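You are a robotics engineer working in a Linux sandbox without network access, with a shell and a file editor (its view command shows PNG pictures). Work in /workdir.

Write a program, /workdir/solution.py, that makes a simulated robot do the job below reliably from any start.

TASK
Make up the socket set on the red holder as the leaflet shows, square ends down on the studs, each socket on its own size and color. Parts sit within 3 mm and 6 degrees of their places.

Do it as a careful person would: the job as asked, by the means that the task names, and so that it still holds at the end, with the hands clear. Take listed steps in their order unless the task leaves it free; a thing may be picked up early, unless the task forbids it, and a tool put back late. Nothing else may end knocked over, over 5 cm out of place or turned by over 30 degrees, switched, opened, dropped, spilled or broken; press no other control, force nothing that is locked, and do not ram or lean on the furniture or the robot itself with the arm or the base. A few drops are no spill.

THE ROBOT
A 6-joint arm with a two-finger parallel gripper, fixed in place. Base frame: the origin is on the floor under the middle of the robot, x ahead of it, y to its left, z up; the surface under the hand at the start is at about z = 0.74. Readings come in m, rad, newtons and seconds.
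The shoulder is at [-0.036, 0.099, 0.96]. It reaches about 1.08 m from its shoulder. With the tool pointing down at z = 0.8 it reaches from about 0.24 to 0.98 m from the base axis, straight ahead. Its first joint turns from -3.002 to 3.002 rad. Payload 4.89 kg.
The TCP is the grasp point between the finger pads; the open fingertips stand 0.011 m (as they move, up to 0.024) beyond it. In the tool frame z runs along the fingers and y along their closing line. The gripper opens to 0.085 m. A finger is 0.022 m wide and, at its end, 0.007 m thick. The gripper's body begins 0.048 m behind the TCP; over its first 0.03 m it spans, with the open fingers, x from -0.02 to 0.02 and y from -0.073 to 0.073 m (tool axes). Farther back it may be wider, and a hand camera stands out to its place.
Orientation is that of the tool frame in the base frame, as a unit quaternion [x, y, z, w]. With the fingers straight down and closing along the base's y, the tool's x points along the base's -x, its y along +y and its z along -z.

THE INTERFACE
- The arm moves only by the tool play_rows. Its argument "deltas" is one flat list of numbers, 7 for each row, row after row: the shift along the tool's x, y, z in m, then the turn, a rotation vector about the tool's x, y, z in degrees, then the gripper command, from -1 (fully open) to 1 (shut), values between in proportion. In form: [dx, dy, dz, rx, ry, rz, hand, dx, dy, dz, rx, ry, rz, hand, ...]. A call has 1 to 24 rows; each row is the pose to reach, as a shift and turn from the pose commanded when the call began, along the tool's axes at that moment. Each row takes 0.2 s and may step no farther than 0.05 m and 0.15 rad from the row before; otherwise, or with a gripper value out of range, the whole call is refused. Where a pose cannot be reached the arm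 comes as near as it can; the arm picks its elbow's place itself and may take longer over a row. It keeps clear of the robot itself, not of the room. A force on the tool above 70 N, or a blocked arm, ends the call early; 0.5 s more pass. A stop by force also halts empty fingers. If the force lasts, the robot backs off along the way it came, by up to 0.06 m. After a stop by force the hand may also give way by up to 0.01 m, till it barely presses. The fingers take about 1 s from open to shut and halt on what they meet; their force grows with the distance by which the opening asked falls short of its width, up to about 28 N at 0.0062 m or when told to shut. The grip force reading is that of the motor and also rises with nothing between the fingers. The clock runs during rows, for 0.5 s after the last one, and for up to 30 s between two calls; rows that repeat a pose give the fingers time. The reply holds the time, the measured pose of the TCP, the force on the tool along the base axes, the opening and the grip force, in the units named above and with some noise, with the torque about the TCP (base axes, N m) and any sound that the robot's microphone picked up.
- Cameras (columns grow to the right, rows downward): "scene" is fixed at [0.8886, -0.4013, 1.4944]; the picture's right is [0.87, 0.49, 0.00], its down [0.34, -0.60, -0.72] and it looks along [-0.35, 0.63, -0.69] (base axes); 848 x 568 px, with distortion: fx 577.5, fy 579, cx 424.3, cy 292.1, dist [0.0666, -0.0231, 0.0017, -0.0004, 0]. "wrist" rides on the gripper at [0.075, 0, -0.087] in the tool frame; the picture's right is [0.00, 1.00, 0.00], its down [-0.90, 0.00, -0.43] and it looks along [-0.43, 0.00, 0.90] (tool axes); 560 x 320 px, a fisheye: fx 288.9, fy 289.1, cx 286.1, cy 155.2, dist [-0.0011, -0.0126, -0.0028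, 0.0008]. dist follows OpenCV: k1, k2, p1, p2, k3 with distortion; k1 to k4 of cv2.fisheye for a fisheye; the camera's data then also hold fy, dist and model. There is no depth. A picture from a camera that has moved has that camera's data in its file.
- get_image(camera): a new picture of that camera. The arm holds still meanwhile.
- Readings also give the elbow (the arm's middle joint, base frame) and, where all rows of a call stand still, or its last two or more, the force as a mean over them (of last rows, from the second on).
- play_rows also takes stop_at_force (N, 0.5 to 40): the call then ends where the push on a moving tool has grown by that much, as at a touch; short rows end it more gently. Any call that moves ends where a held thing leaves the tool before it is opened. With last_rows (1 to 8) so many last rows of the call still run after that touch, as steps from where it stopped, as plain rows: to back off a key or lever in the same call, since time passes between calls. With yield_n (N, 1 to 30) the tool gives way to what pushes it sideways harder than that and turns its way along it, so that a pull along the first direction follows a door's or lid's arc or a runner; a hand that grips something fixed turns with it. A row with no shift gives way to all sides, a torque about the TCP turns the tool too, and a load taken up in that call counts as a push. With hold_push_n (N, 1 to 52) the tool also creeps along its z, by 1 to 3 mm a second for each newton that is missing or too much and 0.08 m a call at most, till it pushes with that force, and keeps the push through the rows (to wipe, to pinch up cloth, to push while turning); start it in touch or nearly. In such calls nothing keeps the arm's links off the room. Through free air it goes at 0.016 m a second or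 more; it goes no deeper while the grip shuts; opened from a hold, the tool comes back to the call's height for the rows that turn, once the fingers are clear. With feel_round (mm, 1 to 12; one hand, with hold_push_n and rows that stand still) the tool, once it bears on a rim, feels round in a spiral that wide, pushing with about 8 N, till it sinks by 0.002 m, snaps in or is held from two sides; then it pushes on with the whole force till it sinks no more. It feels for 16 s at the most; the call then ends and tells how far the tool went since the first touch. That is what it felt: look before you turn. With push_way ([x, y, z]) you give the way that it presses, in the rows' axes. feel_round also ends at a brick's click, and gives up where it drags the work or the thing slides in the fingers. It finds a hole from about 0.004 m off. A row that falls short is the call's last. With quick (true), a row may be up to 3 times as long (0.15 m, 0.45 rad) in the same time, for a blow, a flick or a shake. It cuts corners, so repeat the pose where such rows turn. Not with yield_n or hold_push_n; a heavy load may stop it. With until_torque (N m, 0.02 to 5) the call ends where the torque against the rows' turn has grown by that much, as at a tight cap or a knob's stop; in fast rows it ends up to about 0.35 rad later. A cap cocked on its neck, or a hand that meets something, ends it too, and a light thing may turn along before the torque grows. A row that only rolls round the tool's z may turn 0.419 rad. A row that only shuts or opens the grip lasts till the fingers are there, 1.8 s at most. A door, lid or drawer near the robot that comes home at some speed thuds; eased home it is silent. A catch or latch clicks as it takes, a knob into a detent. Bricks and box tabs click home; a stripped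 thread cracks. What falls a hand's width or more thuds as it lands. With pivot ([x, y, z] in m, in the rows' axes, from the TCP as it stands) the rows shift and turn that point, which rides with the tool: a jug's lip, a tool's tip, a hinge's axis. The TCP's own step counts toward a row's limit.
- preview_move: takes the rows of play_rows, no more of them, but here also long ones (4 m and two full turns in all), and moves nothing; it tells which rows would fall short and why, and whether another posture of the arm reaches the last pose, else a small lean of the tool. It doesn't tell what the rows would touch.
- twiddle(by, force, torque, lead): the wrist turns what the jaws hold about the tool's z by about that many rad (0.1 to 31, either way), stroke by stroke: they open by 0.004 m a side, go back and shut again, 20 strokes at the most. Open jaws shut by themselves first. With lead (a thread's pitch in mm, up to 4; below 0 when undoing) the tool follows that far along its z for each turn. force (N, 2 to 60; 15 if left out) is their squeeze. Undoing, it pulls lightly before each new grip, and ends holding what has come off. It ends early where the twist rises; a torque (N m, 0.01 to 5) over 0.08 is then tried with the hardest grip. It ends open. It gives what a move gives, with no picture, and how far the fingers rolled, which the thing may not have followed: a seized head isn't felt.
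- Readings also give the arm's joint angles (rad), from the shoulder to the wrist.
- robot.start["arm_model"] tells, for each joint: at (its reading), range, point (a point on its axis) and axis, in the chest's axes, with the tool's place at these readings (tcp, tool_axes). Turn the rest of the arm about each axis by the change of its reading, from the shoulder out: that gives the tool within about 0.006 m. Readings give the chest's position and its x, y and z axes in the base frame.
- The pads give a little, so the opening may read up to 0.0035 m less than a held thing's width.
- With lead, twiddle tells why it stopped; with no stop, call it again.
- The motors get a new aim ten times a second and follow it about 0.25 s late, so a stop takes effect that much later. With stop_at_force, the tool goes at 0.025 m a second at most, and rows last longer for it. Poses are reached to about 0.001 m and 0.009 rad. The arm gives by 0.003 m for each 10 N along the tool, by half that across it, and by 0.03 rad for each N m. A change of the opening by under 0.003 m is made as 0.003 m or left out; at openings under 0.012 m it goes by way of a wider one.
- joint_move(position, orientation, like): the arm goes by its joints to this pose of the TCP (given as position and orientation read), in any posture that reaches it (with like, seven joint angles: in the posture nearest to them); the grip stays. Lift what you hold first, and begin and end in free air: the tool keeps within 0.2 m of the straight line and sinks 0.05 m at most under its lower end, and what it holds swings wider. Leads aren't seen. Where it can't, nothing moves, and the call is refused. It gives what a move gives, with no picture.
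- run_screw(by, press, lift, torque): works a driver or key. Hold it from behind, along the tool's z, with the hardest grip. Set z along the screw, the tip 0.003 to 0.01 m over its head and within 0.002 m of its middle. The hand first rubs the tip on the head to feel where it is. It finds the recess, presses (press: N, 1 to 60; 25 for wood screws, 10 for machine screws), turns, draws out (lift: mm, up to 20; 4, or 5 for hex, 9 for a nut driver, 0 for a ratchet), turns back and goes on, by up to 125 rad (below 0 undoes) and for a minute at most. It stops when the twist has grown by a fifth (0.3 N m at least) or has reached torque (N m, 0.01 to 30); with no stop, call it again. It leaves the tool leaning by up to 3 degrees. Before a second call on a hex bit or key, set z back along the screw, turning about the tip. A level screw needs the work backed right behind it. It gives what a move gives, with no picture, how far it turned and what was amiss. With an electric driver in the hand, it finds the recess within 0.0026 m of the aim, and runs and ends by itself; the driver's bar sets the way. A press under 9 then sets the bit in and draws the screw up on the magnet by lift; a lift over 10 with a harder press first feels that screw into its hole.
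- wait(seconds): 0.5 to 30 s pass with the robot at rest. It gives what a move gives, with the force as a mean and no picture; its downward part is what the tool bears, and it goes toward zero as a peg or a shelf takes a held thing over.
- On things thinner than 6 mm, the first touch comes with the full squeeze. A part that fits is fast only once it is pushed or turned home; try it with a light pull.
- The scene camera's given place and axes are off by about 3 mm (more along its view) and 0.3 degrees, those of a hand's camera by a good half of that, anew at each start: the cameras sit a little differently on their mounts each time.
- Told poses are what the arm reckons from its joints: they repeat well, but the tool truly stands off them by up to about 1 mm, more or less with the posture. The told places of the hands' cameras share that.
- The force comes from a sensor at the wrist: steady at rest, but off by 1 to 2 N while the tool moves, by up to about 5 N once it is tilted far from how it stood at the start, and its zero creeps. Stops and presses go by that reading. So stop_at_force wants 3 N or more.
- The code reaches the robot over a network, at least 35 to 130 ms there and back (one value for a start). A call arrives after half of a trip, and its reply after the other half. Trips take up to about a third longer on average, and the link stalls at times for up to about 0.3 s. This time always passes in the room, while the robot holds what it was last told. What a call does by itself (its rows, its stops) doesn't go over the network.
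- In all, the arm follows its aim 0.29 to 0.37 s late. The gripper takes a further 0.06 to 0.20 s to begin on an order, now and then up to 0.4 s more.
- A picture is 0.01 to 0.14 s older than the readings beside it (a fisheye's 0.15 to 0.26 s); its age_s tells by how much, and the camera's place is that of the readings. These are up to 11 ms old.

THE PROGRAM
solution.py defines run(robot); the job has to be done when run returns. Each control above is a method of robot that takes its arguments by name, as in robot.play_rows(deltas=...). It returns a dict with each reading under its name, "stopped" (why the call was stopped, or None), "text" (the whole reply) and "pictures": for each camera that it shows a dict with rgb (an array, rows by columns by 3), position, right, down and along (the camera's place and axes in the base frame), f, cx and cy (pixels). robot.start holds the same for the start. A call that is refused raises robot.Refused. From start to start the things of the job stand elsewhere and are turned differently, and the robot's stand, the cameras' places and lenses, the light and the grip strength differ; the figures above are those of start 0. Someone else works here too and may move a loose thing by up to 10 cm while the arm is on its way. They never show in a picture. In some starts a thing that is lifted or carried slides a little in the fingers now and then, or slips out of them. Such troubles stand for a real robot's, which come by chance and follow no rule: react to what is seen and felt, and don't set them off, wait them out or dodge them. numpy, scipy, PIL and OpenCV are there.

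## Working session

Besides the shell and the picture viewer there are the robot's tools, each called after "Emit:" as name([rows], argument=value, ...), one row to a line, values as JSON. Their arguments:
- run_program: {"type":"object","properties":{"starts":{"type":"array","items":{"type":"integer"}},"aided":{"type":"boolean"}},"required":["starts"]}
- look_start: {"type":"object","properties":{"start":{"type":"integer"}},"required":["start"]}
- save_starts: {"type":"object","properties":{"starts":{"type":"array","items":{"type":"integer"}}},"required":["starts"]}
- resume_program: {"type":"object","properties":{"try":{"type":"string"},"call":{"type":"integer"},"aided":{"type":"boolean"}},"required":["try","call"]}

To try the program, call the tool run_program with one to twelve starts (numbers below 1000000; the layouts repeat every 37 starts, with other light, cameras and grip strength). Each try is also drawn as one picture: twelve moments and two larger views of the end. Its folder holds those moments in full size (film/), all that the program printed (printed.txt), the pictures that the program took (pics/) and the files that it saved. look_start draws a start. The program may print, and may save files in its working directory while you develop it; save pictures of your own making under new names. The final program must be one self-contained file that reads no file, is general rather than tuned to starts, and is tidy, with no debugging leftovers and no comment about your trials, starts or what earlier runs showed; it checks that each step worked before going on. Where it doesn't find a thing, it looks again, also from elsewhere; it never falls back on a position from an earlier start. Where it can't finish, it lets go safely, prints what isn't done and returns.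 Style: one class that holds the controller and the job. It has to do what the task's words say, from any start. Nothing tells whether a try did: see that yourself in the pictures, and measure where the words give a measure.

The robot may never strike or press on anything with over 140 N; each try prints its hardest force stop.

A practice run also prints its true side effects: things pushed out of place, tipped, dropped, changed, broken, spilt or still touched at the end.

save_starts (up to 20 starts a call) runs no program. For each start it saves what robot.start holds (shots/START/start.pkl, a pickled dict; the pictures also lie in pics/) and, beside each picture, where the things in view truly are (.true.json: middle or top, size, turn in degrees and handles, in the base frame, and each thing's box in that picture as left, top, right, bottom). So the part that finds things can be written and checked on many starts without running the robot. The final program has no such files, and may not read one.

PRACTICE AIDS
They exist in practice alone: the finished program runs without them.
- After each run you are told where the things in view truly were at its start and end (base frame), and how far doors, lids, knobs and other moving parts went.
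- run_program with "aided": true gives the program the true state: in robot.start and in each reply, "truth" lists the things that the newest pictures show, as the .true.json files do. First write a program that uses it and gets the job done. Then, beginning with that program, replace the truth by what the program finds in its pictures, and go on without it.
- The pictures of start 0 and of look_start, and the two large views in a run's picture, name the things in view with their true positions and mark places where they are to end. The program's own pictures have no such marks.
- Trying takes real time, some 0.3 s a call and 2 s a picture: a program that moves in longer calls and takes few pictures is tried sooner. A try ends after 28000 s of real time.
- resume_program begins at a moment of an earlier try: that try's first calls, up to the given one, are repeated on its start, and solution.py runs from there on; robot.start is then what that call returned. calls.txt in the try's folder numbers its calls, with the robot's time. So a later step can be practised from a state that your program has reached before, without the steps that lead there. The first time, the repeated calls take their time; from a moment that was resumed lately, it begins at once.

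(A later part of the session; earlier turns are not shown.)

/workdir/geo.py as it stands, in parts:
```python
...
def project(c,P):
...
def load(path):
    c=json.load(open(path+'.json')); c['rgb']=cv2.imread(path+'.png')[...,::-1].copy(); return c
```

Emit:
run_program(starts=[0], aided=true)

```text
start 0: the program ran to its end; ended at 67 s after 60 calls; force stops 0; side effects: none; picture: runs/004_start0/film.png
truly, at the start (base frame, m): socket holder middle [0.588, 0.249, 0.759], turned -46.0 degrees; red banded socket middle [0.386, 0.398, 0.759], turned 59.0 degrees; red banded deep socket middle [0.787, 0.053, 0.779], turned 122.0 degrees; orange banded socket middle [0.663, -0.124, 0.759], turned -12.0 degrees; orange banded deep socket middle [0.762, 0.002, 0.779], turned 21.0 degrees; yellow banded socket middle [0.4, 0.493, 0.759], turned 73.0 degrees; yellow banded deep socket middle [0.442, 0.091, 0.779], turned -120.0 degrees; green banded socket middle [0.358, 0.534, 0.759], turned 96.0 degrees; green banded deep socket middle [0.46, 0.544, 0.779], turned 130.0 degrees; blue banded socket middle [0.817, 0.092, 0.759], turned 146.0 degrees; blue banded deep socket middle [0.255, 0.292, 0.779], turned 102.0 degrees; purple banded socket middle [0.902, 0.159, 0.759], turned 135.0 degrees; purple banded deep socket middle [0.353, 0.355, 0.779], turned -51.0 degrees; white banded socket middle [0.887, 0.024, 0.759], turned -68.0 degrees; white banded deep socket middle [0.605, 0.43, 0.779], turned 139.0 degrees; square drive adapter middle [0.525, 0.504, 0.759], turned 154.0 degrees
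truly, at the end (base frame, m): socket holder middle [0.588, 0.249, 0.759], turned -46.0 degrees; red banded socket middle [0.386, 0.398, 0.759], turned 59.0 degrees; red banded deep socket middle [0.787, 0.053, 0.779], turned 122.0 degrees; orange banded socket middle [0.663, -0.124, 0.759], turned -12.0 degrees; orange banded deep socket middle [0.762, 0.002, 0.779], turned 21.0 degrees; yellow banded socket middle [0.4, 0.493, 0.759], turned 73.0 degrees; yellow banded deep socket middle [0.442, 0.091, 0.779], turned -120.0 degrees; green banded socket middle [0.358, 0.534, 0.759], turned 96.0 degrees; green banded deep socket middle [0.46, 0.544, 0.779], turned 130.0 degrees; blue banded socket middle [0.817, 0.092, 0.759], turned 146.0 degrees; purple banded socket middle [0.902, 0.159, 0.759], turned 135.0 degrees; purple banded deep socket middle [0.353, 0.355, 0.779], turned -51.0 degrees; white banded socket middle [0.887, 0.024, 0.759], turned -68.0 degrees; white banded deep socket middle [0.605, 0.43, 0.779], turned 139.0 degrees; square drive adapter middle [0.525, 0.504, 0.759], turned 154.0 degrees; short extension middle [0.736, -0.093, 0.778], turned 63.0 degrees
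t 42.5 p [0.8809, 0.0249, 0.8447] err [0.4 0.9 0.1] rot [ 0.11  0.   -0.11] F [0.0, -0.1, 0.0] T [0.03, 0.0, 0.01] w 0.0852 0.0 None []
 t 43.9 p [0.8808, 0.0248, 0.9197] err [ 0.3  0.8 -0.3] rot [ 0.11  0.   -0.11] F [0.3, 0.4, -0.7] T [-0.06, 0.02, -0.01] w 0.0852 0.1 None []
 t 45.3 p [0.8994, 0.0245, 0.919] err [-28.7   0.5  -1. ] rot [  0.19 -20.3   -0.18] F [0.3, 0.5, -1.0] T [-0.06, 0.06, -0.01] w 0.0852 0.0 None []
 t 46.2 p [0.9079, 0.0247, 0.8886] err [-20.2   0.7  54.4] rot [ -0.25 -20.43  -0.04] F [-0.1, 0.3, -0.6] T [-0.05, -0.01, 0.01] w 0.0852 0.1 None []
 t 47.8 p [0.8784, 0.0241, 0.9693] err [-49.7   0.1  49.3] rot [ -0.29 -20.54  -0.15] F [0.3, 0.1, -1.5] T [0.0, 0.08, -0.01] w 0.0852 0.1 None []
 t 49.8 p [0.74, 0.0535, 0.9176] err [-40.5   0.5  -2.4] rot [  0.12 -20.73  -0.12] F [1.1, -0.3, 1.0] T [0.07, 0.15, 0.02] w 0.0852 0.0 None []
 t 50.9 p [0.7523, 0.0538, 0.8839] err [-28.2   0.8  -0.7] rot [  0.12 -20.62  -0.12] F [0.5, -0.5, 1.5] T [0.08, 0.1, 0.05] w 0.0852 0.1 None []
 t 52.1 p [0.7401, 0.0531, 0.9172] err [-40.4   0.1  -2.8] rot [  0.12 -20.73  -0.12] F [0.8, -0.3, 0.6] T [0.06, 0.11, 0.02] w 0.0852 0.0 None []
 t 54.1 p [0.7845, 0.0533, 0.9338] err [-43.6   0.3  13.8] rot [  0.08 -20.54  -0.14] F [0.0, 0.2, -1.0] T [-0.03, 0.02, 0.0] w 0.0852 0.1 None []
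 t 55.4 p [0.8006, 0.0527, 0.8912] err [-27.5  -0.3  17. ] rot [  0.08 -20.54  -0.14] F [-0.5, 0.1, -0.5] T [-0.02, -0.05, -0.01] w 0.0852 0.1 None []
 t 56.8 p [0.7848, 0.0531, 0.9342] err [-43.3   0.1  14.2] rot [  0.08 -20.66  -0.14] F [0.1, 0.3, -1.4] T [-0.05, 0.06, -0.01] w 0.0852 0.1 None []
 t 58.9 p [0.6241, -0.1237, 0.8742] err [-32.4   0.3 -45.8] rot [ -0.23 -20.39   0.12] F [1.1, 0.0, 1.0] T [0.01, 0.17, 0.01] w 0.0852 0.0 None []
 t 60.4 p [0.6507, -0.1238, 0.8029] err [ -5.8   0.2 -41.7] rot [  0.12 -20.51   0.12] F [0.4, -0.5, 1.3] T [0.06, 0.08, 0.05] w 0.0852 0.1 None []
 t 61.9 p [0.6239, -0.1235, 0.8739] err [-32.6   0.5 -46.1] rot [  0.12 -20.51   0.12] F [0.9, 0.2, 0.4] T [-0.02, 0.1, 0.0] w 0.0852 0.1 None []
 t 63.8 p [0.6686, -0.1238, 0.8904] err [-35.5   0.2 -29.6] rot [  0.14 -20.43   0.08] F [-0.3, 0.5, -1.0] T [-0.08, -0.01, 0.0] w 0.0852 0.1 None []
 t 65.1 p [0.6991, -0.1237, 0.8104] err [ -5.    0.3 -23.8] rot [  0.25 -20.3    0.04] F [-0.2, 0.2, -0.8] T [-0.03, -0.02, 0.01] w 0.0852 0.2 None []
 t 66.7 p [0.6639, -0.1243, 0.904] err [-40.2  -0.3 -30.2] rot [  0.11 -20.43  -0.03] F [0.1, -0.2, -1.3] T [0.01, 0.06, -0.03] w 0.0852 0.1 None []
```

```bash
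cd /workdir; ls runs/004_start0 runs/004_start0/pics | head -70; cut -c1-330 runs/004_start0/printed.txt | head -70; cat > mont.py <<'E'
import sys,cv2,numpy as np
# mont.py out cols scale files...
out,cols,sc=sys.argv[1],int(sys.argv[2]),float(sys.argv[3])
ims=[cv2.resize(cv2.imread(f),None,fx=sc,fy=sc,interpolation=cv2.INTER_CUBIC) for f in sys.argv[4:]]
while len(ims)%cols: ims.append(ims[0]*0)
cv2.imwrite(out,np.vstack([np.hstack(ims[i:i+cols]) for i in range(0,len(ims),cols)]))
E
cd runs/004_start0; python3 ../../mont.py ../../v/a.png 3 1.2 leaf0.png leaf1.png leaf2.png leaf5.png leaf4.png leaf3.png
```

```text
runs/004_start0:
bar-8.json
bar-8.png
bar25.json
bar25.png
calls.txt
film
film.png
holder.json
holder.png
holder0.json
holder0.png
holder1.json
holder1.png
holder2.json
holder2.png
leaf.json
leaf.png
leaf0.json
leaf0.png
leaf1.json
leaf1.png
leaf2.json
leaf2.png
leaf3.json
leaf3.png
leaf4.json
leaf4.png
leaf5.json
leaf5.png
orange-8.json
orange-8.png
orange25.json
orange25.png
pics
printed.txt
ratchet.json
ratchet.png
reddeep-8.json
reddeep-8.png
reddeep25.json
reddeep25.png
solution.py
white-8.json
white-8.png
white25.json
white25.png

runs/004_start0/pics:
000_scene.json
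000_scene.png
000_wrist.json
000_wrist.png
003_wrist.json
003_wrist.png
006_wrist.json
006_wrist.png
008_wrist.json
008_wrist.png
010_wrist.json
010_wrist.png
013_wrist.json
013_wrist.png
015_wrist.json
015_wrist.png
017_wrist.json
017_wrist.png
021_wrist.json
021_wrist.png
023_wrist.json
[{'name': 'socket holder', 'centre': [0.588, 0.249, 0.759], 'size': [0.37, 0.2, 0.039], 'yaw': -46.0, 'tilt': 0, 'foot_top_z': [0.74, 0.779]}, {'name': 'red banded socket', 'centre': [0.386, 0.398, 0.759], 'size': [0.022, 0.022, 0.038], 'yaw': 59.0, 'tilt': 0, 'foot_top_z': [0.74, 0.778]}, {'name': 'red banded deep socket', 'cen
 t 1.9 p [0.4499, 0.3002, 1.0498] err [-0.1  0.2 -0.2] rot [0.11 0.   0.  ] F [0.2, 0.0, -0.7] T [-0.01, 0.01, -0.01] w 0.0852 0.0 None []
time_s: 1.9
position: [0.4499, 0.3002, 1.0498]
orientation: [0.0, 1.0, 0.001, 0.0]
contact_force: [0.2, 0.0, -0.7]
wrist_torque: [-0.01, 0.01, -0.01]
gripper_width: 0.0852
grip_force: 0.0
joint angles: [0.38, -0.017, 0.0, 1.827, 1.812, 1.569, 0.379]
elbow: [0.051, 0.004, 1.385]
joints allow a turn about the tool's z of: [2.618, -3.316]
chest position: [0.0002, -0.0, 0.96]
chest axes: [[1.0, -0.0001, 0.0], [0.0001, 1.0, 0.0], [0.0, 0.0, 1.0]]
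 t 4.3 p [0.6406, 0.3113, 0.98] err [-0.4  0.  -0.2] rot [0.09 0.19 0.02] F [1.0, 0.3, 1.6] T [-0.12, 0.19, 0.06] w 0.0852 0.1 None []
 t 6.4 p [0.6592, 0.5225, 0.9659] err [-0.4  0.4 -0.5] rot [0.09 0.19 0.02] F [0.3, -0.6, 1.5] T [-0.01, 0.09, 0.06] w 0.0852 0.0 None []
 t 8.2 p [0.7564, 0.4206, 0.9662] err [ 0.5 -0.  -0.2] rot [0.09 0.19 0.02] F [0.5, 0.1, 1.5] T [-0.1, 0.12, 0.05] w 0.0852 0.0 None []
 t 10.1 p [0.8521, 0.3191, 0.9657] err [-0.1 -0.  -0.7] rot [0.09 0.19 0.02] F [0.8, -0.1, 1.6] T [-0.08, 0.16, 0.05] w 0.0852 0.0 None []
 t 11.7 p [0.8078, 0.2765, 0.8574] err [ 0.6  0.5 -0.7] rot [0.13 0.08 0.01] F [1.0, -0.4, 1.7] T [-0.03, 0.19, 0.08] w 0.0852 0.0 None []
 t 13.5 p [0.7114, 0.3778, 0.8579] err [ 0.5  0.3 -0.2] rot [-0.01  0.15 -0.  ] F [1.1, -0.6, 2.0] T [-0.05, 0.21, 0.1] w 0.0852 0.1 None []
 t 15.3 p [0.6145, 0.4791, 0.8577] err [-0.1  0.1 -0.4] rot [-0.01  0.15 -0.  ] F [1.3, -0.2, 1.2] T [-0.04, 0.2, 0.08] w 0.0852 0.1 None []
 t 17.7 p [0.5504, 0.2498, 1.0] err [ 0.4 -0.2  0. ] rot [-0.    0.    0.05] F [0.4, 0.2, -0.2] T [-0.03, 0.05, 0.0] w 0.0852 0.0 None []
 t 19.1 p [0.5861, 0.2466, 0.9353] err [ 0.2  0.2 -0.3] rot [ 0.19 -0.18 -0.04] F [-0.3, -0.1, -0.4] T [0.01, -0.05, 0.01] w 0.0852 0.0 None []
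 t 20.9 p [0.5073, 0.3234, 0.8346] err [ 0.4 -0.2  0. ] rot [-0.09  0.21 -0.1 ] F [0.2, -0.5, 0.1] T [0.08, 0.02, 0.01] w 0.0852 0.1 None []
 t 22.6 p [0.5839, 0.2443, 0.8344] err [ 0.6 -0.2 -0.2] rot [ 0.02  0.26 -0.1 ] F [0.3, 0.4, 0.3] T [-0.07, 0.04, -0.01] w 0.0852 0.1 None []
 t 24.2 p [0.6603, 0.1653, 0.8342] err [ 0.5 -0.1 -0.4] rot [ 0.02  0.26 -0.1 ] F [-0.1, -0.1, -0.3] T [0.01, -0.02, 0.0] w 0.0852 0.1 None []
 t 25.6 p [0.6604, 0.1654, 0.8844] err [ 0.6  0.  -0.2] rot [ 0.06  0.15 -0.1 ] F [-0.2, -0.1, -0.1] T [0.02, -0.04, -0.01] w 0.0852 0.1 None []
 t 27.5 p [0.4532, 0.1327, 0.8712] err [ 0.1  0.2 -0.5] rot [ 0.06  0.15 -0.1 ] F [0.0, 0.4, 0.1] T [-0.06, -0.02, 0.0] w 0.0852 0.1 None []
 t 28.9 p [0.4534, 0.1325, 0.9197] err [ 0.3 -0.  -0.3] rot [-0.09  0.21 -0.1 ] F [-0.3, -0.4, -0.4] T [0.06, -0.07, -0.01] w 0.0852 0.0 None []
 t 31.7 p [0.7306, -0.1053, 0.9196] err [ 0.1 -0.3 -0.4] rot [-0.    0.11 -0.11] F [0.2, 0.0, 0.1] T [0.01, 0.02, -0.01] w 0.0852 0.0 None []
 t 33.0 p [0.7315, -0.1049, 0.8645] err [ 1.   0.1 -0.1] rot [-0.11  0.11  0.  ] F [0.1, 0.0, 0.1] T [0.01, 0.0, 0.02] w 0.0852 0.0 None []
 t 34.4 p [0.731, -0.1047, 0.9195] err [ 0.5  0.3 -0.5] rot [-0.11  0.11  0.  ] F [-0.1, 0.1, -0.3] T [-0.01, -0.03, -0.02] w 0.0852 0.2 None []
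 t 36.3 p [0.7789, -0.1046, 0.9191] err [ 0.8  0.4 -0.9] rot [-0.11 -0.05  0.03] F [-0.4, 0.3, -2.2] T [-0.06, 0.12, -0.02] w 0.0852 0.2 None []
 t 37.6 p [0.7787, -0.1047, 0.8536] err [ 0.6  0.3 -0.6] rot [-0.11 -0.05  0.03] F [-0.2, 0.3, -1.9] T [-0.03, 0.14, -0.01] w 0.0852 0.0 None []
 t 39.1 p [0.7784, -0.1049, 0.9195] err [ 0.3  0.1 -0.5] rot [-0.11 -0.05  0.03] F [-0.5, 0.4, -2.3] T [-0.05, 0.11, -0.01] w 0.0852 0.0 None []
 t 41.1 p [0.8807, 0.025, 0.9201] err [0.2 1.  0.1] rot [ 0.11  0.   -0.11] F [-0.2, -0.5, -0.1] T [0.07, -0.06, 0.0] w 0.0852 0.0 None []
 t 42.5 p [0.8809, 0.0249, 0.8447] err [0.4 0.9 0.1] rot [ 0.11  0.   -0.11] F [0.0, -0.1, 0.0] T [0.03, 0.0, 0.01] w 0.0852 0.0 None []
 t 43.9 p [0.8808, 0.0248, 0.9197] err [ 0.3  0.8 -0.3] rot [ 0.11  0.   -0.11] F [0.3, 0.4, -0.7] T [-0.06, 0.02, -0.01] w 0.0852 0.1 None []
 t 45.3 p [0.8994, 0.0245, 0.919] err [-28.7   0.5  -1. ] rot [  0.19 -20.3   -0.18] F [0.3, 0.5, -1.0] T [-0.06, 0.06, -0.01] w 0.0852 0.0 None []
 t 46.2 p [0.9079, 0.0247, 0.8886] err [-20.2   0.7  54.4] rot [ -0.25 -20.43  -0.04] F [-0.1, 0.3, -0.6] T [-0.05, -0.01, 0.01] w 0.0852 0.1 None []
 t 47.8 p [0.8784, 0.0241, 0.9693] err [-49.7   0.1  49.3] rot [ -0.29 -20.54  -0.15] F [0.3, 0.1, -1.5] T [0.0, 0.08, -0.01] w 0.0852 0.1 None []
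 t 49.8 p [0.74, 0.0535, 0.9176] err [-40.5   0.5  -2.4] rot [  0.12 -20.73  -0.12] F [1.1, -0.3, 1.0] T [0.07, 0.15, 0.02] w 0.0852 0.0 None []
 t 50.9 p [0.7523, 0.0538, 0.8839] err [-28.2   0.8  -0.7] rot [  0.12 -20.62  -0.12] F [0.5, -0.5, 1.5] T [0.08, 0.1, 0.05] w 0.0852 0.1 None []
 t 52.1 p [0.7401, 0.0531, 0.9172] err [-40.4   0.1  -2.8] rot [  0.12 -20.73  -0.12] F [0.8, -0.3, 0.6] T [0.06, 0.11, 0.02] w 0.0852 0.0 None []
 t 54.1 p [0.7845, 0.0533, 0.9338] err [-43.6   0.3  13.8] rot [  0.08 -20.54  -0.14] F [0.0, 0.2, -1.0] T [-0.03, 0.02, 0.0] w 0.0852 0.1 None []
 t 55.4 p [0.8006, 0.0527, 0.8912] err [-27.5  -0.3  17. ] rot [  0.08 -20.54  -0.14] F [-0.5, 0.1, -0.5] T [-0.02, -0.05, -0.01] w 0.0852 0.1 None []
 t 56.8 p [0.7848, 0.0531, 0.9342] err [-43.3   0.1  14.2] rot [  0.08 -20.66  -0.14] F [0.1, 0.3, -1.4] T [-0.05, 0.06, -0.01] w 0.0852 0.1 None []
 t 58.9 p [0.6241, -0.1237, 0.8742] err [-32.4   0.3 -45.8] rot [ -0.23 -20.39   0.12] F [1.1, 0.0, 1.0] T [0.01, 0.17, 0.01] w 0.0852 0.0 None []
 t 60.4 p [0.6507, -0.1238, 0.8029] err [ -5.8   0.2 -41.7] rot [  0.12 -20.51   0.12] F [0.4, -0.5, 1.3] T [0.06, 0.08, 0.05] w 0.0852 0.1 None []
 t 61.9 p [0.6239, -0.1235, 0.8739] err [-32.6   0.5 -46.1] rot [  0.12 -20.51   0.12] F [0.9, 0.2, 0.4] T [-0.02, 0.1, 0.0] w 0.0852 0.1 None []
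 t 63.8 p [0.6686, -0.1238, 0.8904] err [-35.5   0.2 -29.6] rot [  0.14 -20.43   0.08] F [-0.3, 0.5, -1.0] T [-0.08, -0.01, 0.0] w 0.0852 0.1 None []
 t 65.1 p [0.6991, -0.1237, 0.8104] err [ -5.    0.3 -23.8] rot [  0.25 -20.3    0.04] F [-0.2, 0.2, -0.8] T [-0.03, -0.02, 0.01] w 0.0852 0.2 None []
 t 66.7 p [0.6639, -0.1243, 0.904] err [-40.2  -0.3 -30.2] rot [  0.11 -20.43  -0.03] F [0.1, -0.2, -1.3] T [0.01, 0.06, -0.03] w 0.0852 0.1 None []
```

View /workdir/v/a.png

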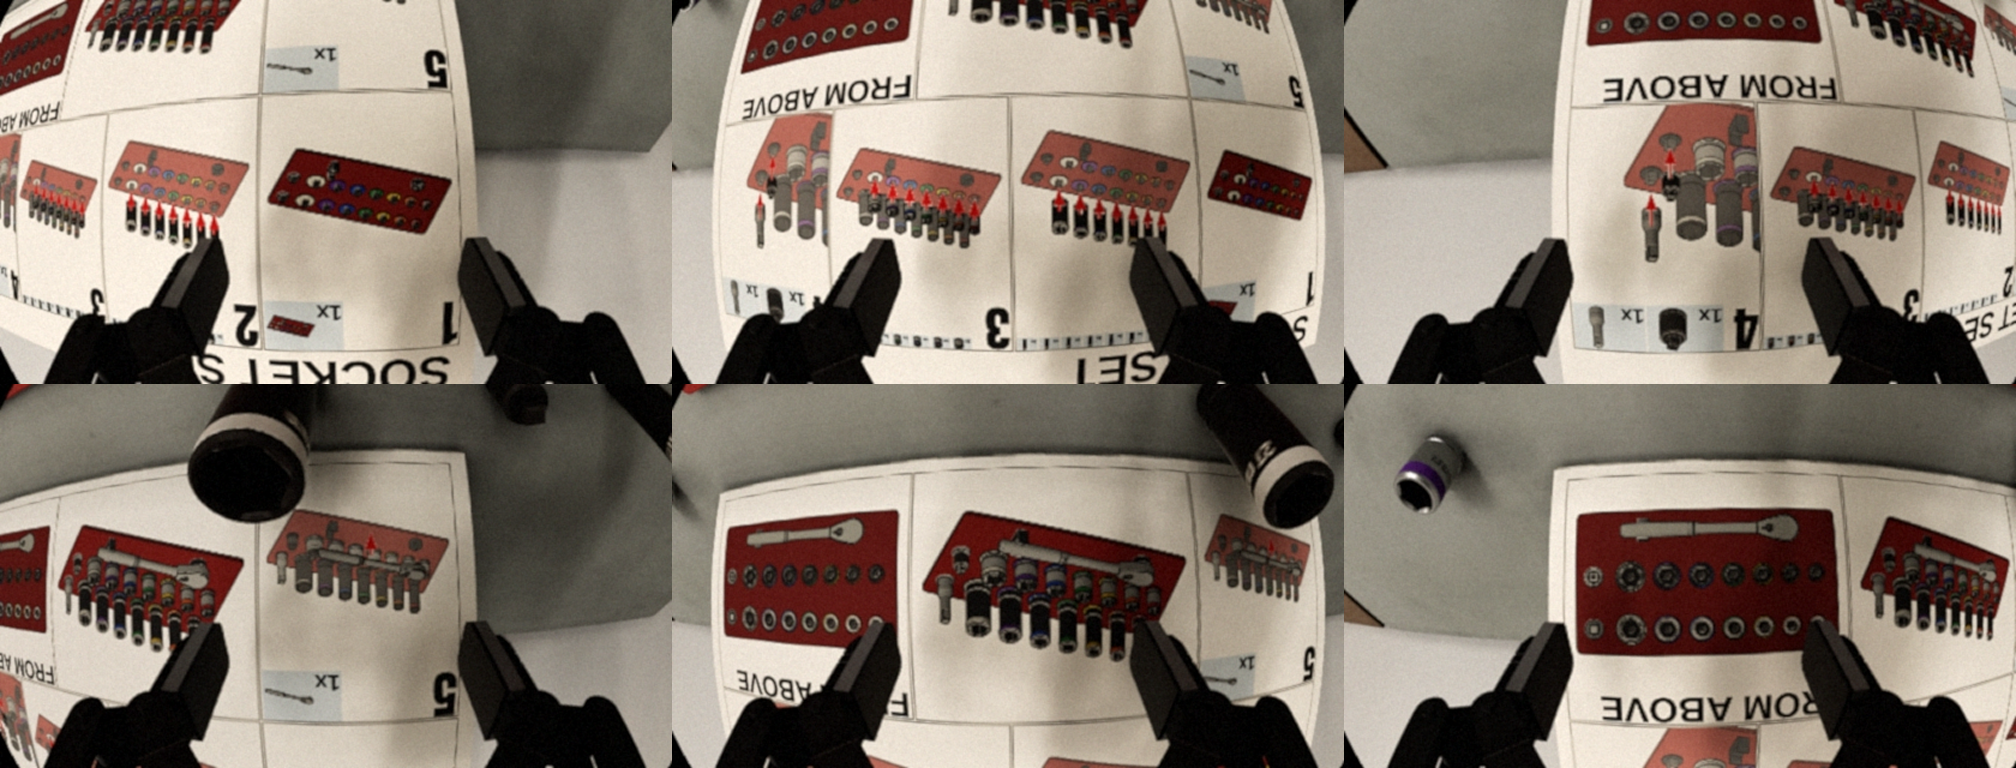

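```bash
cd /workdir/runs/004_start0; python3 ../../mont.py ../../v/a.png 2 1.7 holder.png holder0.png holder1.png holder2.png ratchet.png bar25.png;  python3 ../../mont.py ../../v/b.png 2 1.7 bar-8.png white25.png white-8.png reddeep25.png orange25.png orange-8.png
python3 -c "
import cv2,numpy as np
a=cv2.imread('leaf3.png')[60:240,180:560][::-1,::-1]; b=cv2.imread('leaf2.png')[60:300,180:560][::-1,::-1];c=cv2.imread('leaf4.png')[60:240,180:560][::-1,::-1]
cv2.imwrite('../../v/c.png',cv2.resize(np.vstack([a,c]),None,fx=3.5,fy=3.5,interpolation=cv2.INTER_CUBIC))"
```

```text
(no output)
```

View /workdir/v/a.png

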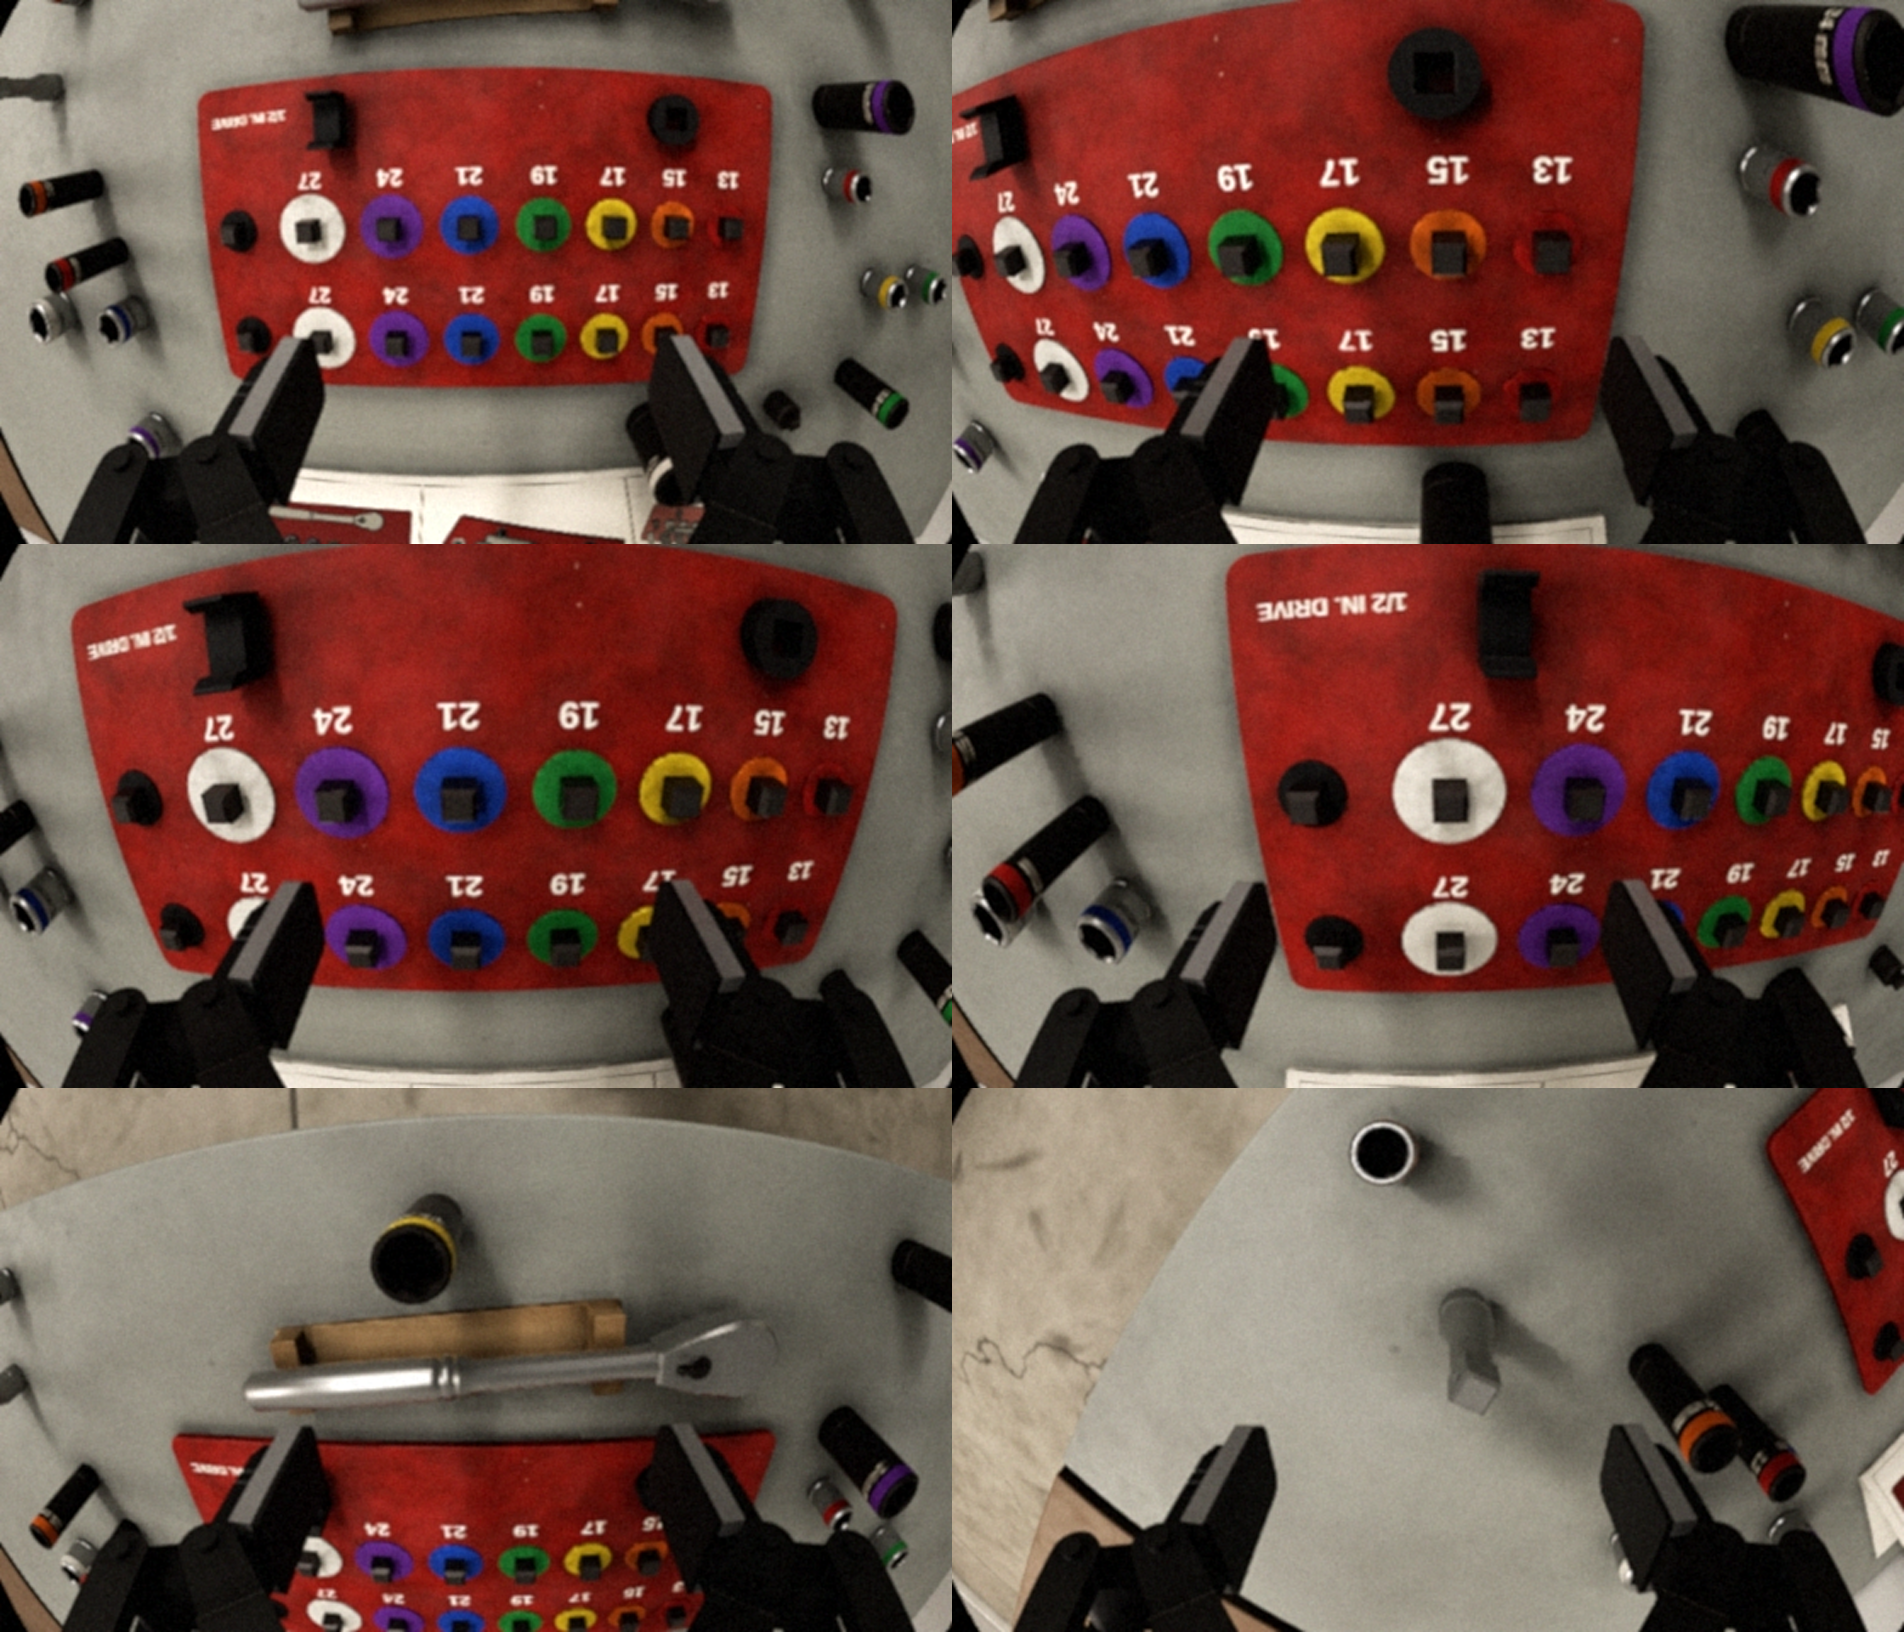

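View /workdir/v/b.png

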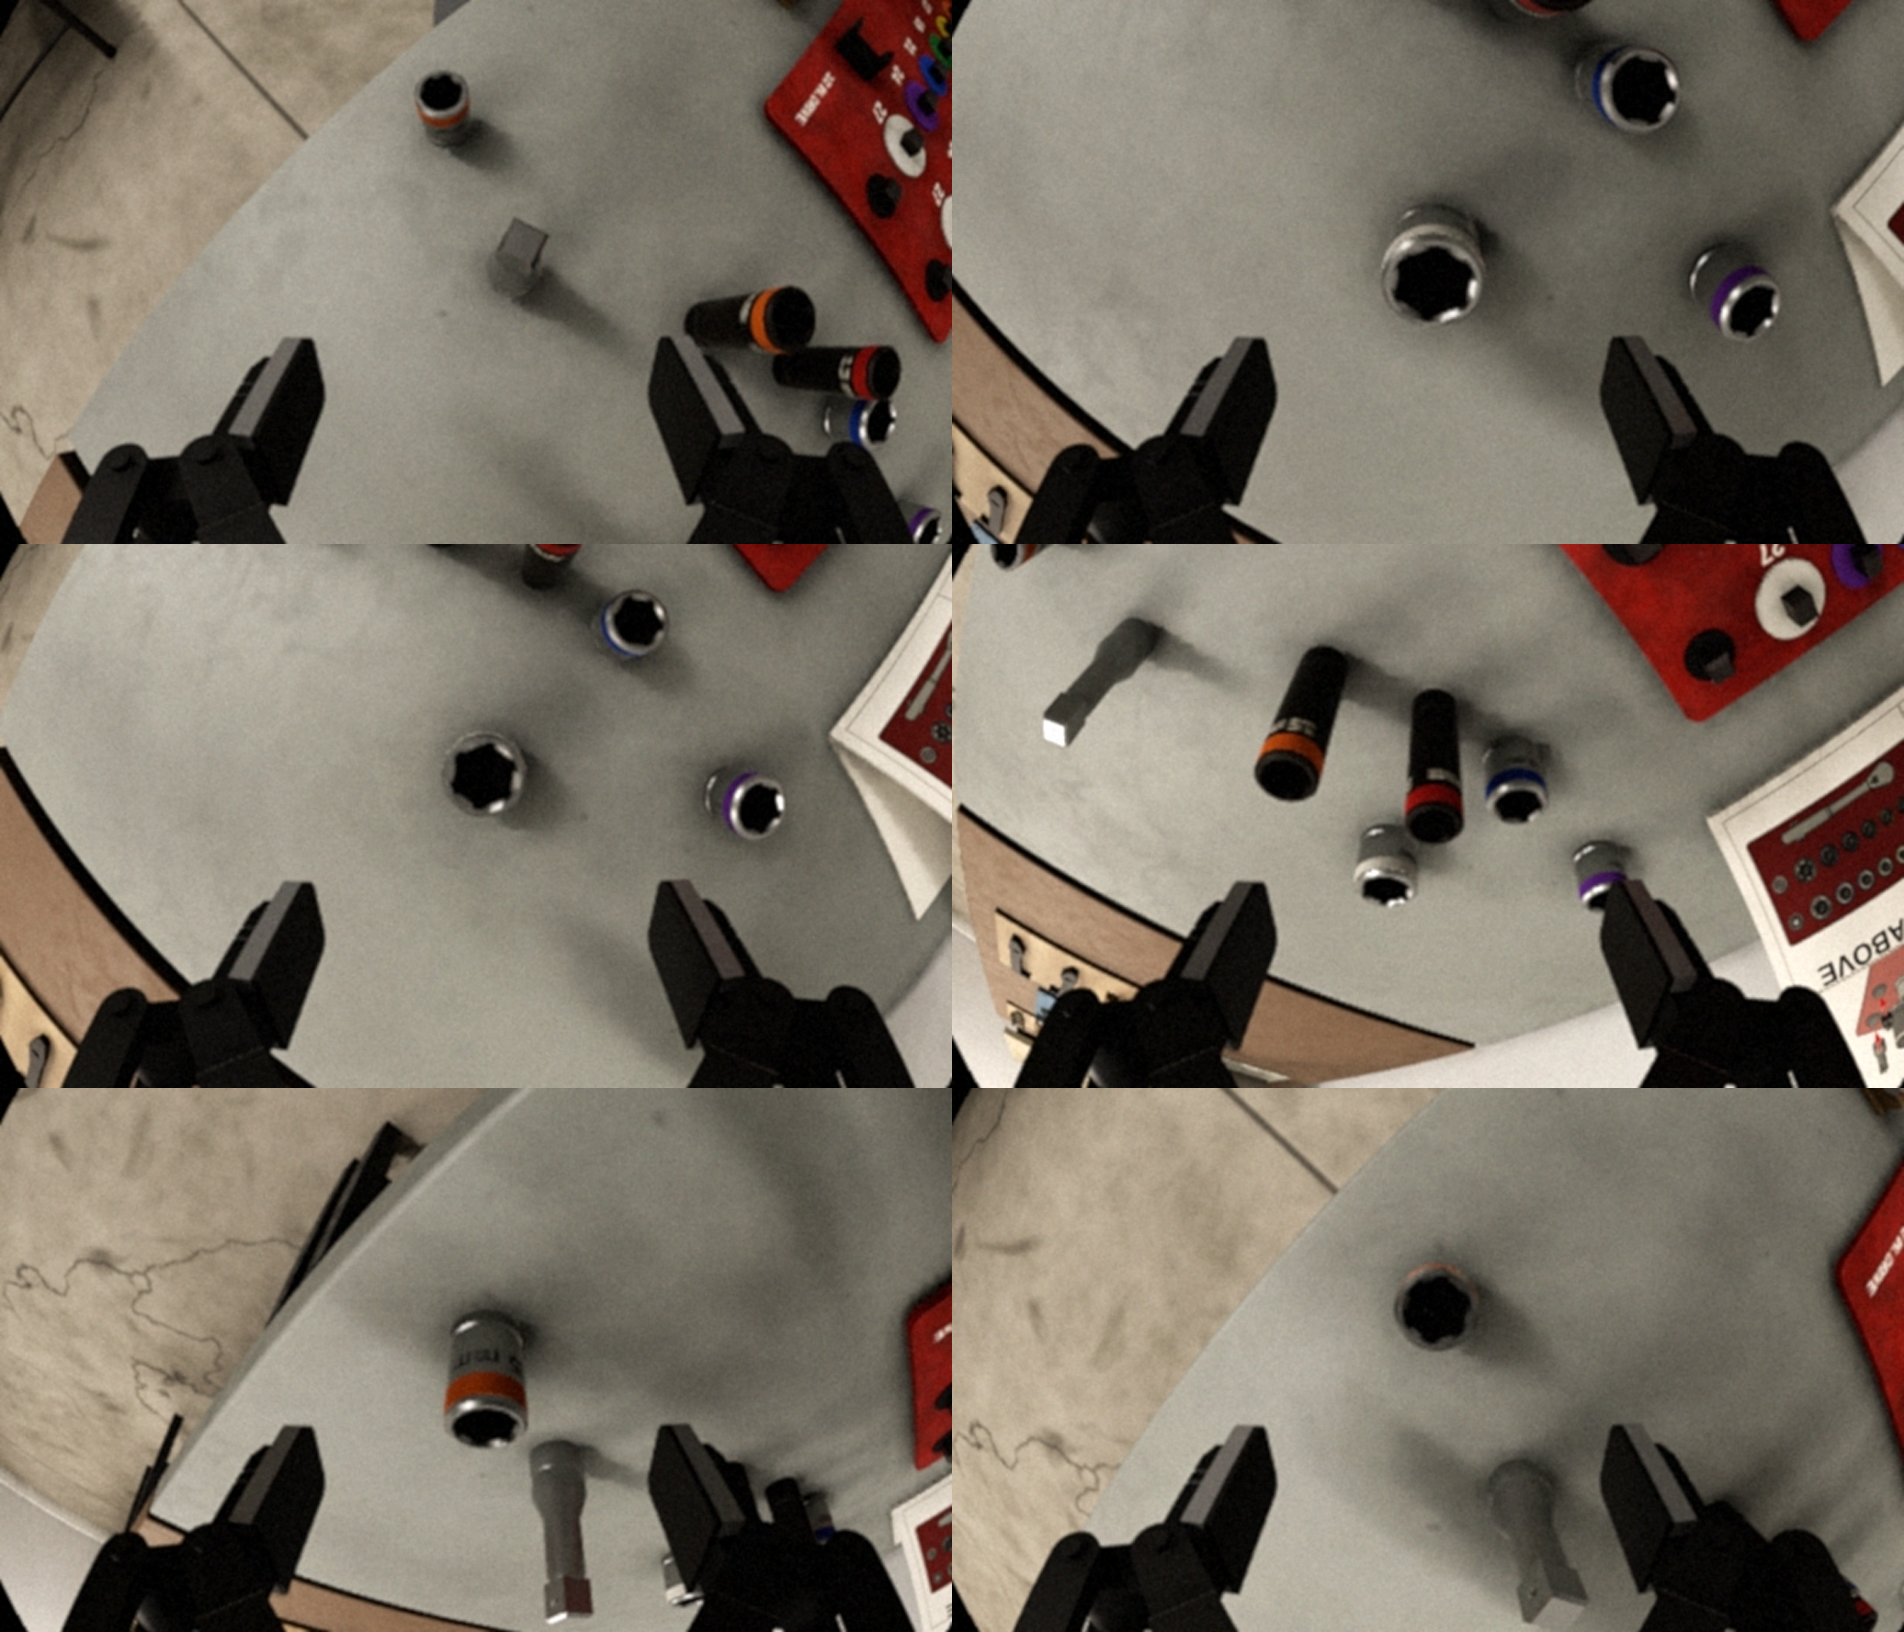

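View /workdir/v/c.png

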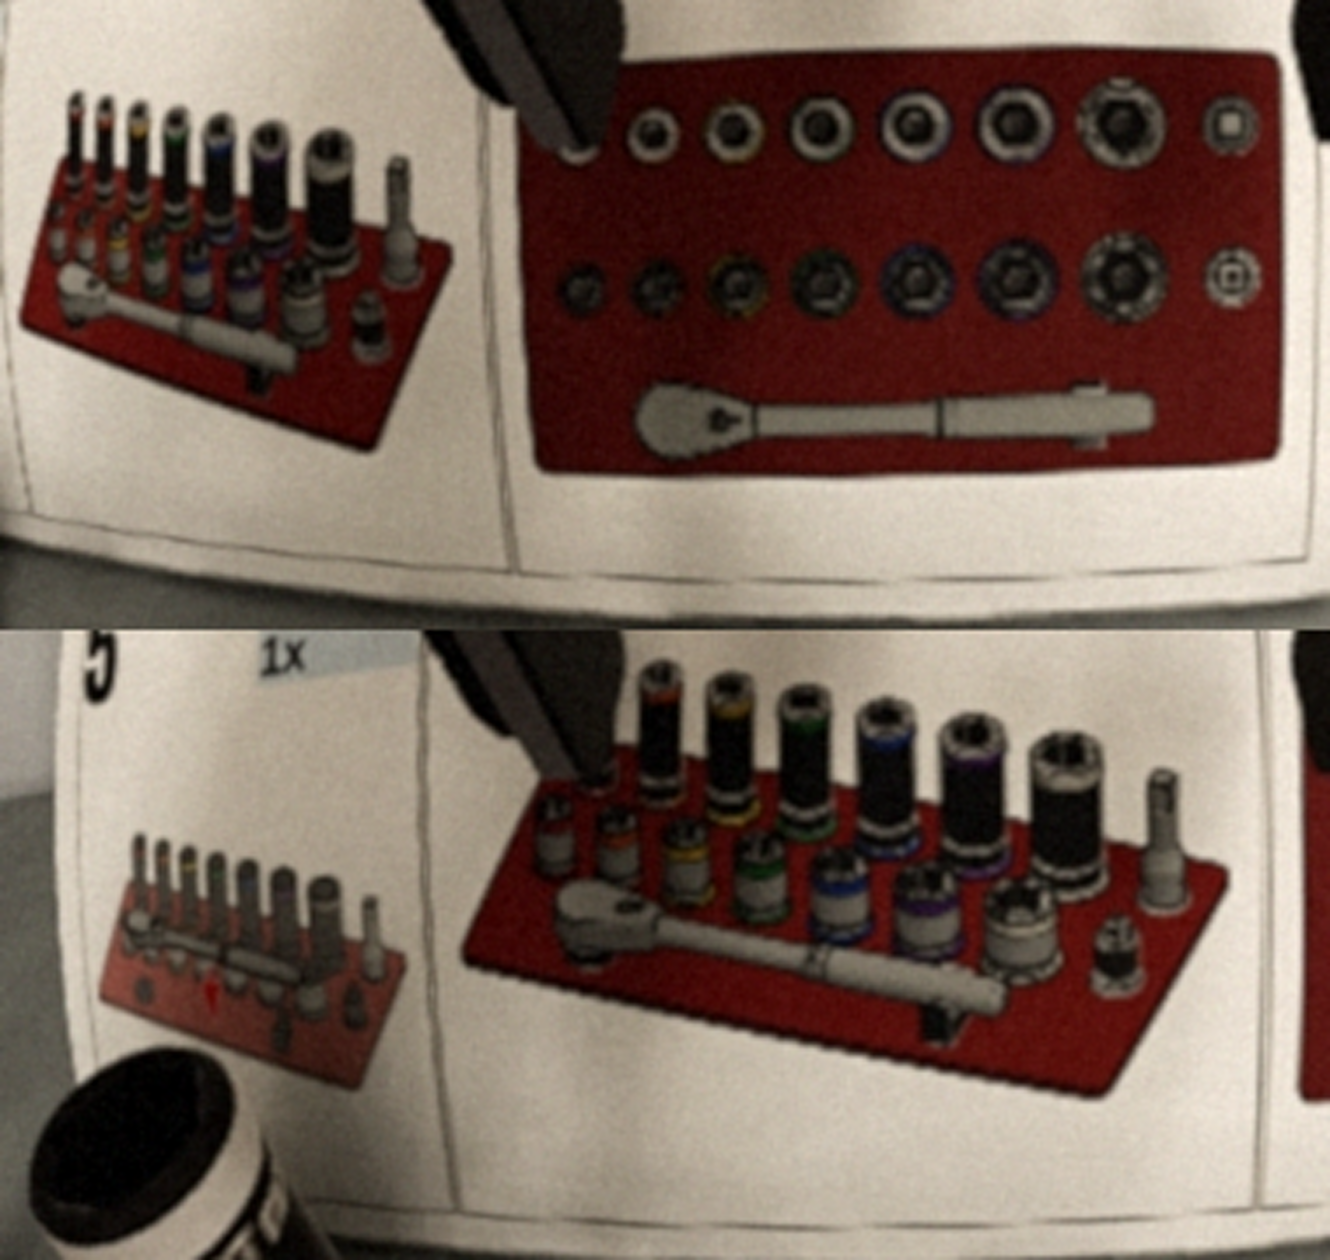

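```bash
cd /workdir; cat > ortho.py <<'E'
from geo import *
def ortho(c,centre,yaw,z,xr,yr,res):
    xs=np.arange(xr[0],xr[1],res); ys=np.arange(yr[1],yr[0],-res)
    X,Y=np.meshgrid(xs,ys); a=np.radians(yaw)
    P=np.stack([centre[0]+X*np.cos(a)-Y*np.sin(a),centre[1]+X*np.sin(a)+Y*np.cos(a),X*0+z],-1)
    uv=project(c,P).astype(np.float32)
    return cv2.remap(c['rgb'],uv[...,0],uv[...,1],cv2.INTER_CUBIC)
def grid(im,xr,yr,res,step=0.01):
    im=im.copy()
    for x in np.arange(np.ceil(xr[0]/step)*step,xr[1],step):
        u=int(round((x-xr[0])/res)); cv2.line(im,(u,0),(u,8),(0,255,255),1); 
        if round(x/step)%2==0: cv2.putText(im,str(int(round(x*1e3))),(u-12,20),0,0.4,(0,255,255))
    for y in np.arange(np.ceil(yr[0]/step)*step,yr[1],step):
        v=int(round((yr[1]-y)/res)); cv2.line(im,(0,v),(8,v),(0,255,255),1); cv2.putText(im,str(int(round(y*1e3))),(10,v+4),0,0.4,(0,255,255))
    return im
E
python3 -c "
from ortho import *
o=[]
for n in ('holder','holder1'):
    c=load('runs/004_start0/'+n); o.append(grid(ortho(c,[0.588,0.249],-46,0.748,(-.2,.2),(-.11,.11),0.00025),(-.2,.2),(-.11,.11),0.00025))
cv2.imwrite('v/a.png',np.vstack(o)[...,::-1])
print(c['truth'])
"
```

```text
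[{'name': 'socket holder', 'centre': [0.588, 0.249, 0.759], 'size': [0.37, 0.2, 0.039], 'yaw': -46.0, 'tilt': 0, 'foot_top_z': [0.74, 0.779]}, {'name': 'red banded socket', 'centre': [0.386, 0.398, 0.759], 'size': [0.022, 0.022, 0.038], 'yaw': 59.0, 'tilt': 0, 'foot_top_z': [0.74, 0.778]}, {'name': 'red banded deep socket', 'centre': [0.787, 0.053, 0.779], 'size': [0.022, 0.022, 0.078], 'yaw': 122.0, 'tilt': 0, 'foot_top_z': [0.74, 0.818]}, {'name': 'orange banded socket', 'centre': [0.663, -0.124, 0.759], 'size': [0.023, 0.023, 0.038], 'yaw': -12.0, 'tilt': 0, 'foot_top_z': [0.74, 0.778]}, {'name': 'orange banded deep socket', 'centre': [0.762, 0.002, 0.779], 'size': [0.023, 0.023, 0.078], 'yaw': 21.0, 'tilt': 0, 'foot_top_z': [0.74, 0.818]}, {'name': 'yellow banded socket', 'centre': [0.4, 0.493, 0.759], 'size': [0.025, 0.025, 0.038], 'yaw': 73.0, 'tilt': 0, 'foot_top_z': [0.74, 0.778]}, {'name': 'yellow banded deep socket', 'centre': [0.442, 0.091, 0.779], 'size': [0.025, 0.025, 0.078], 'yaw': -120.0, 'tilt': 0, 'foot_top_z': [0.74, 0.818]}, {'name': 'green banded socket', 'centre': [0.358, 0.534, 0.759], 'size': [0.027, 0.027, 0.038], 'yaw': 96.0, 'tilt': 0, 'foot_top_z': [0.74, 0.778]}, {'name': 'green banded deep socket', 'centre': [0.46, 0.544, 0.779], 'size': [0.027, 0.027, 0.078], 'yaw': 130.0, 'tilt': 0, 'foot_top_z': [0.74, 0.818]}, {'name': 'blue banded socket', 'centre': [0.817, 0.092, 0.759], 'size': [0.029, 0.029, 0.038], 'yaw': 146.0, 'tilt': 0, 'foot_top_z': [0.74, 0.778]}, {'name': 'blue banded deep socket', 'centre': [0.255, 0.292, 0.779], 'size': [0.029, 0.029, 0.078], 'yaw': 102.0, 'tilt': 0, 'foot_top_z': [0.74, 0.818]}, {'name': 'purple banded socket', 'centre': [0.902, 0.159, 0.759], 'size': [0.033, 0.033, 0.038], 'yaw': 135.0, 'tilt': 0, 'foot_top_z':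 [0.74, 0.778]}, {'name': 'purple banded deep socket', 'centre': [0.353, 0.355, 0.779], 'size': [0.033, 0.033, 0.078], 'yaw': -51.0, 'tilt': 0, 'foot_top_z': [0.74, 0.818]}, {'name': 'white banded socket', 'centre': [0.887, 0.024, 0.759], 'size': [0.037, 0.037, 0.038], 'yaw': -68.0, 'tilt': 0, 'foot_top_z': [0.74, 0.778]}, {'name': 'white banded deep socket', 'centre': [0.605, 0.43, 0.779], 'size': [0.037, 0.037, 0.078], 'yaw': 139.0, 'tilt': 0, 'foot_top_z': [0.74, 0.818]}, {'name': 'square drive adapter', 'centre': [0.525, 0.504, 0.759], 'size': [0.023, 0.023, 0.038], 'yaw': 154.0, 'tilt': 0, 'foot_top_z': [0.74, 0.778]}]
```

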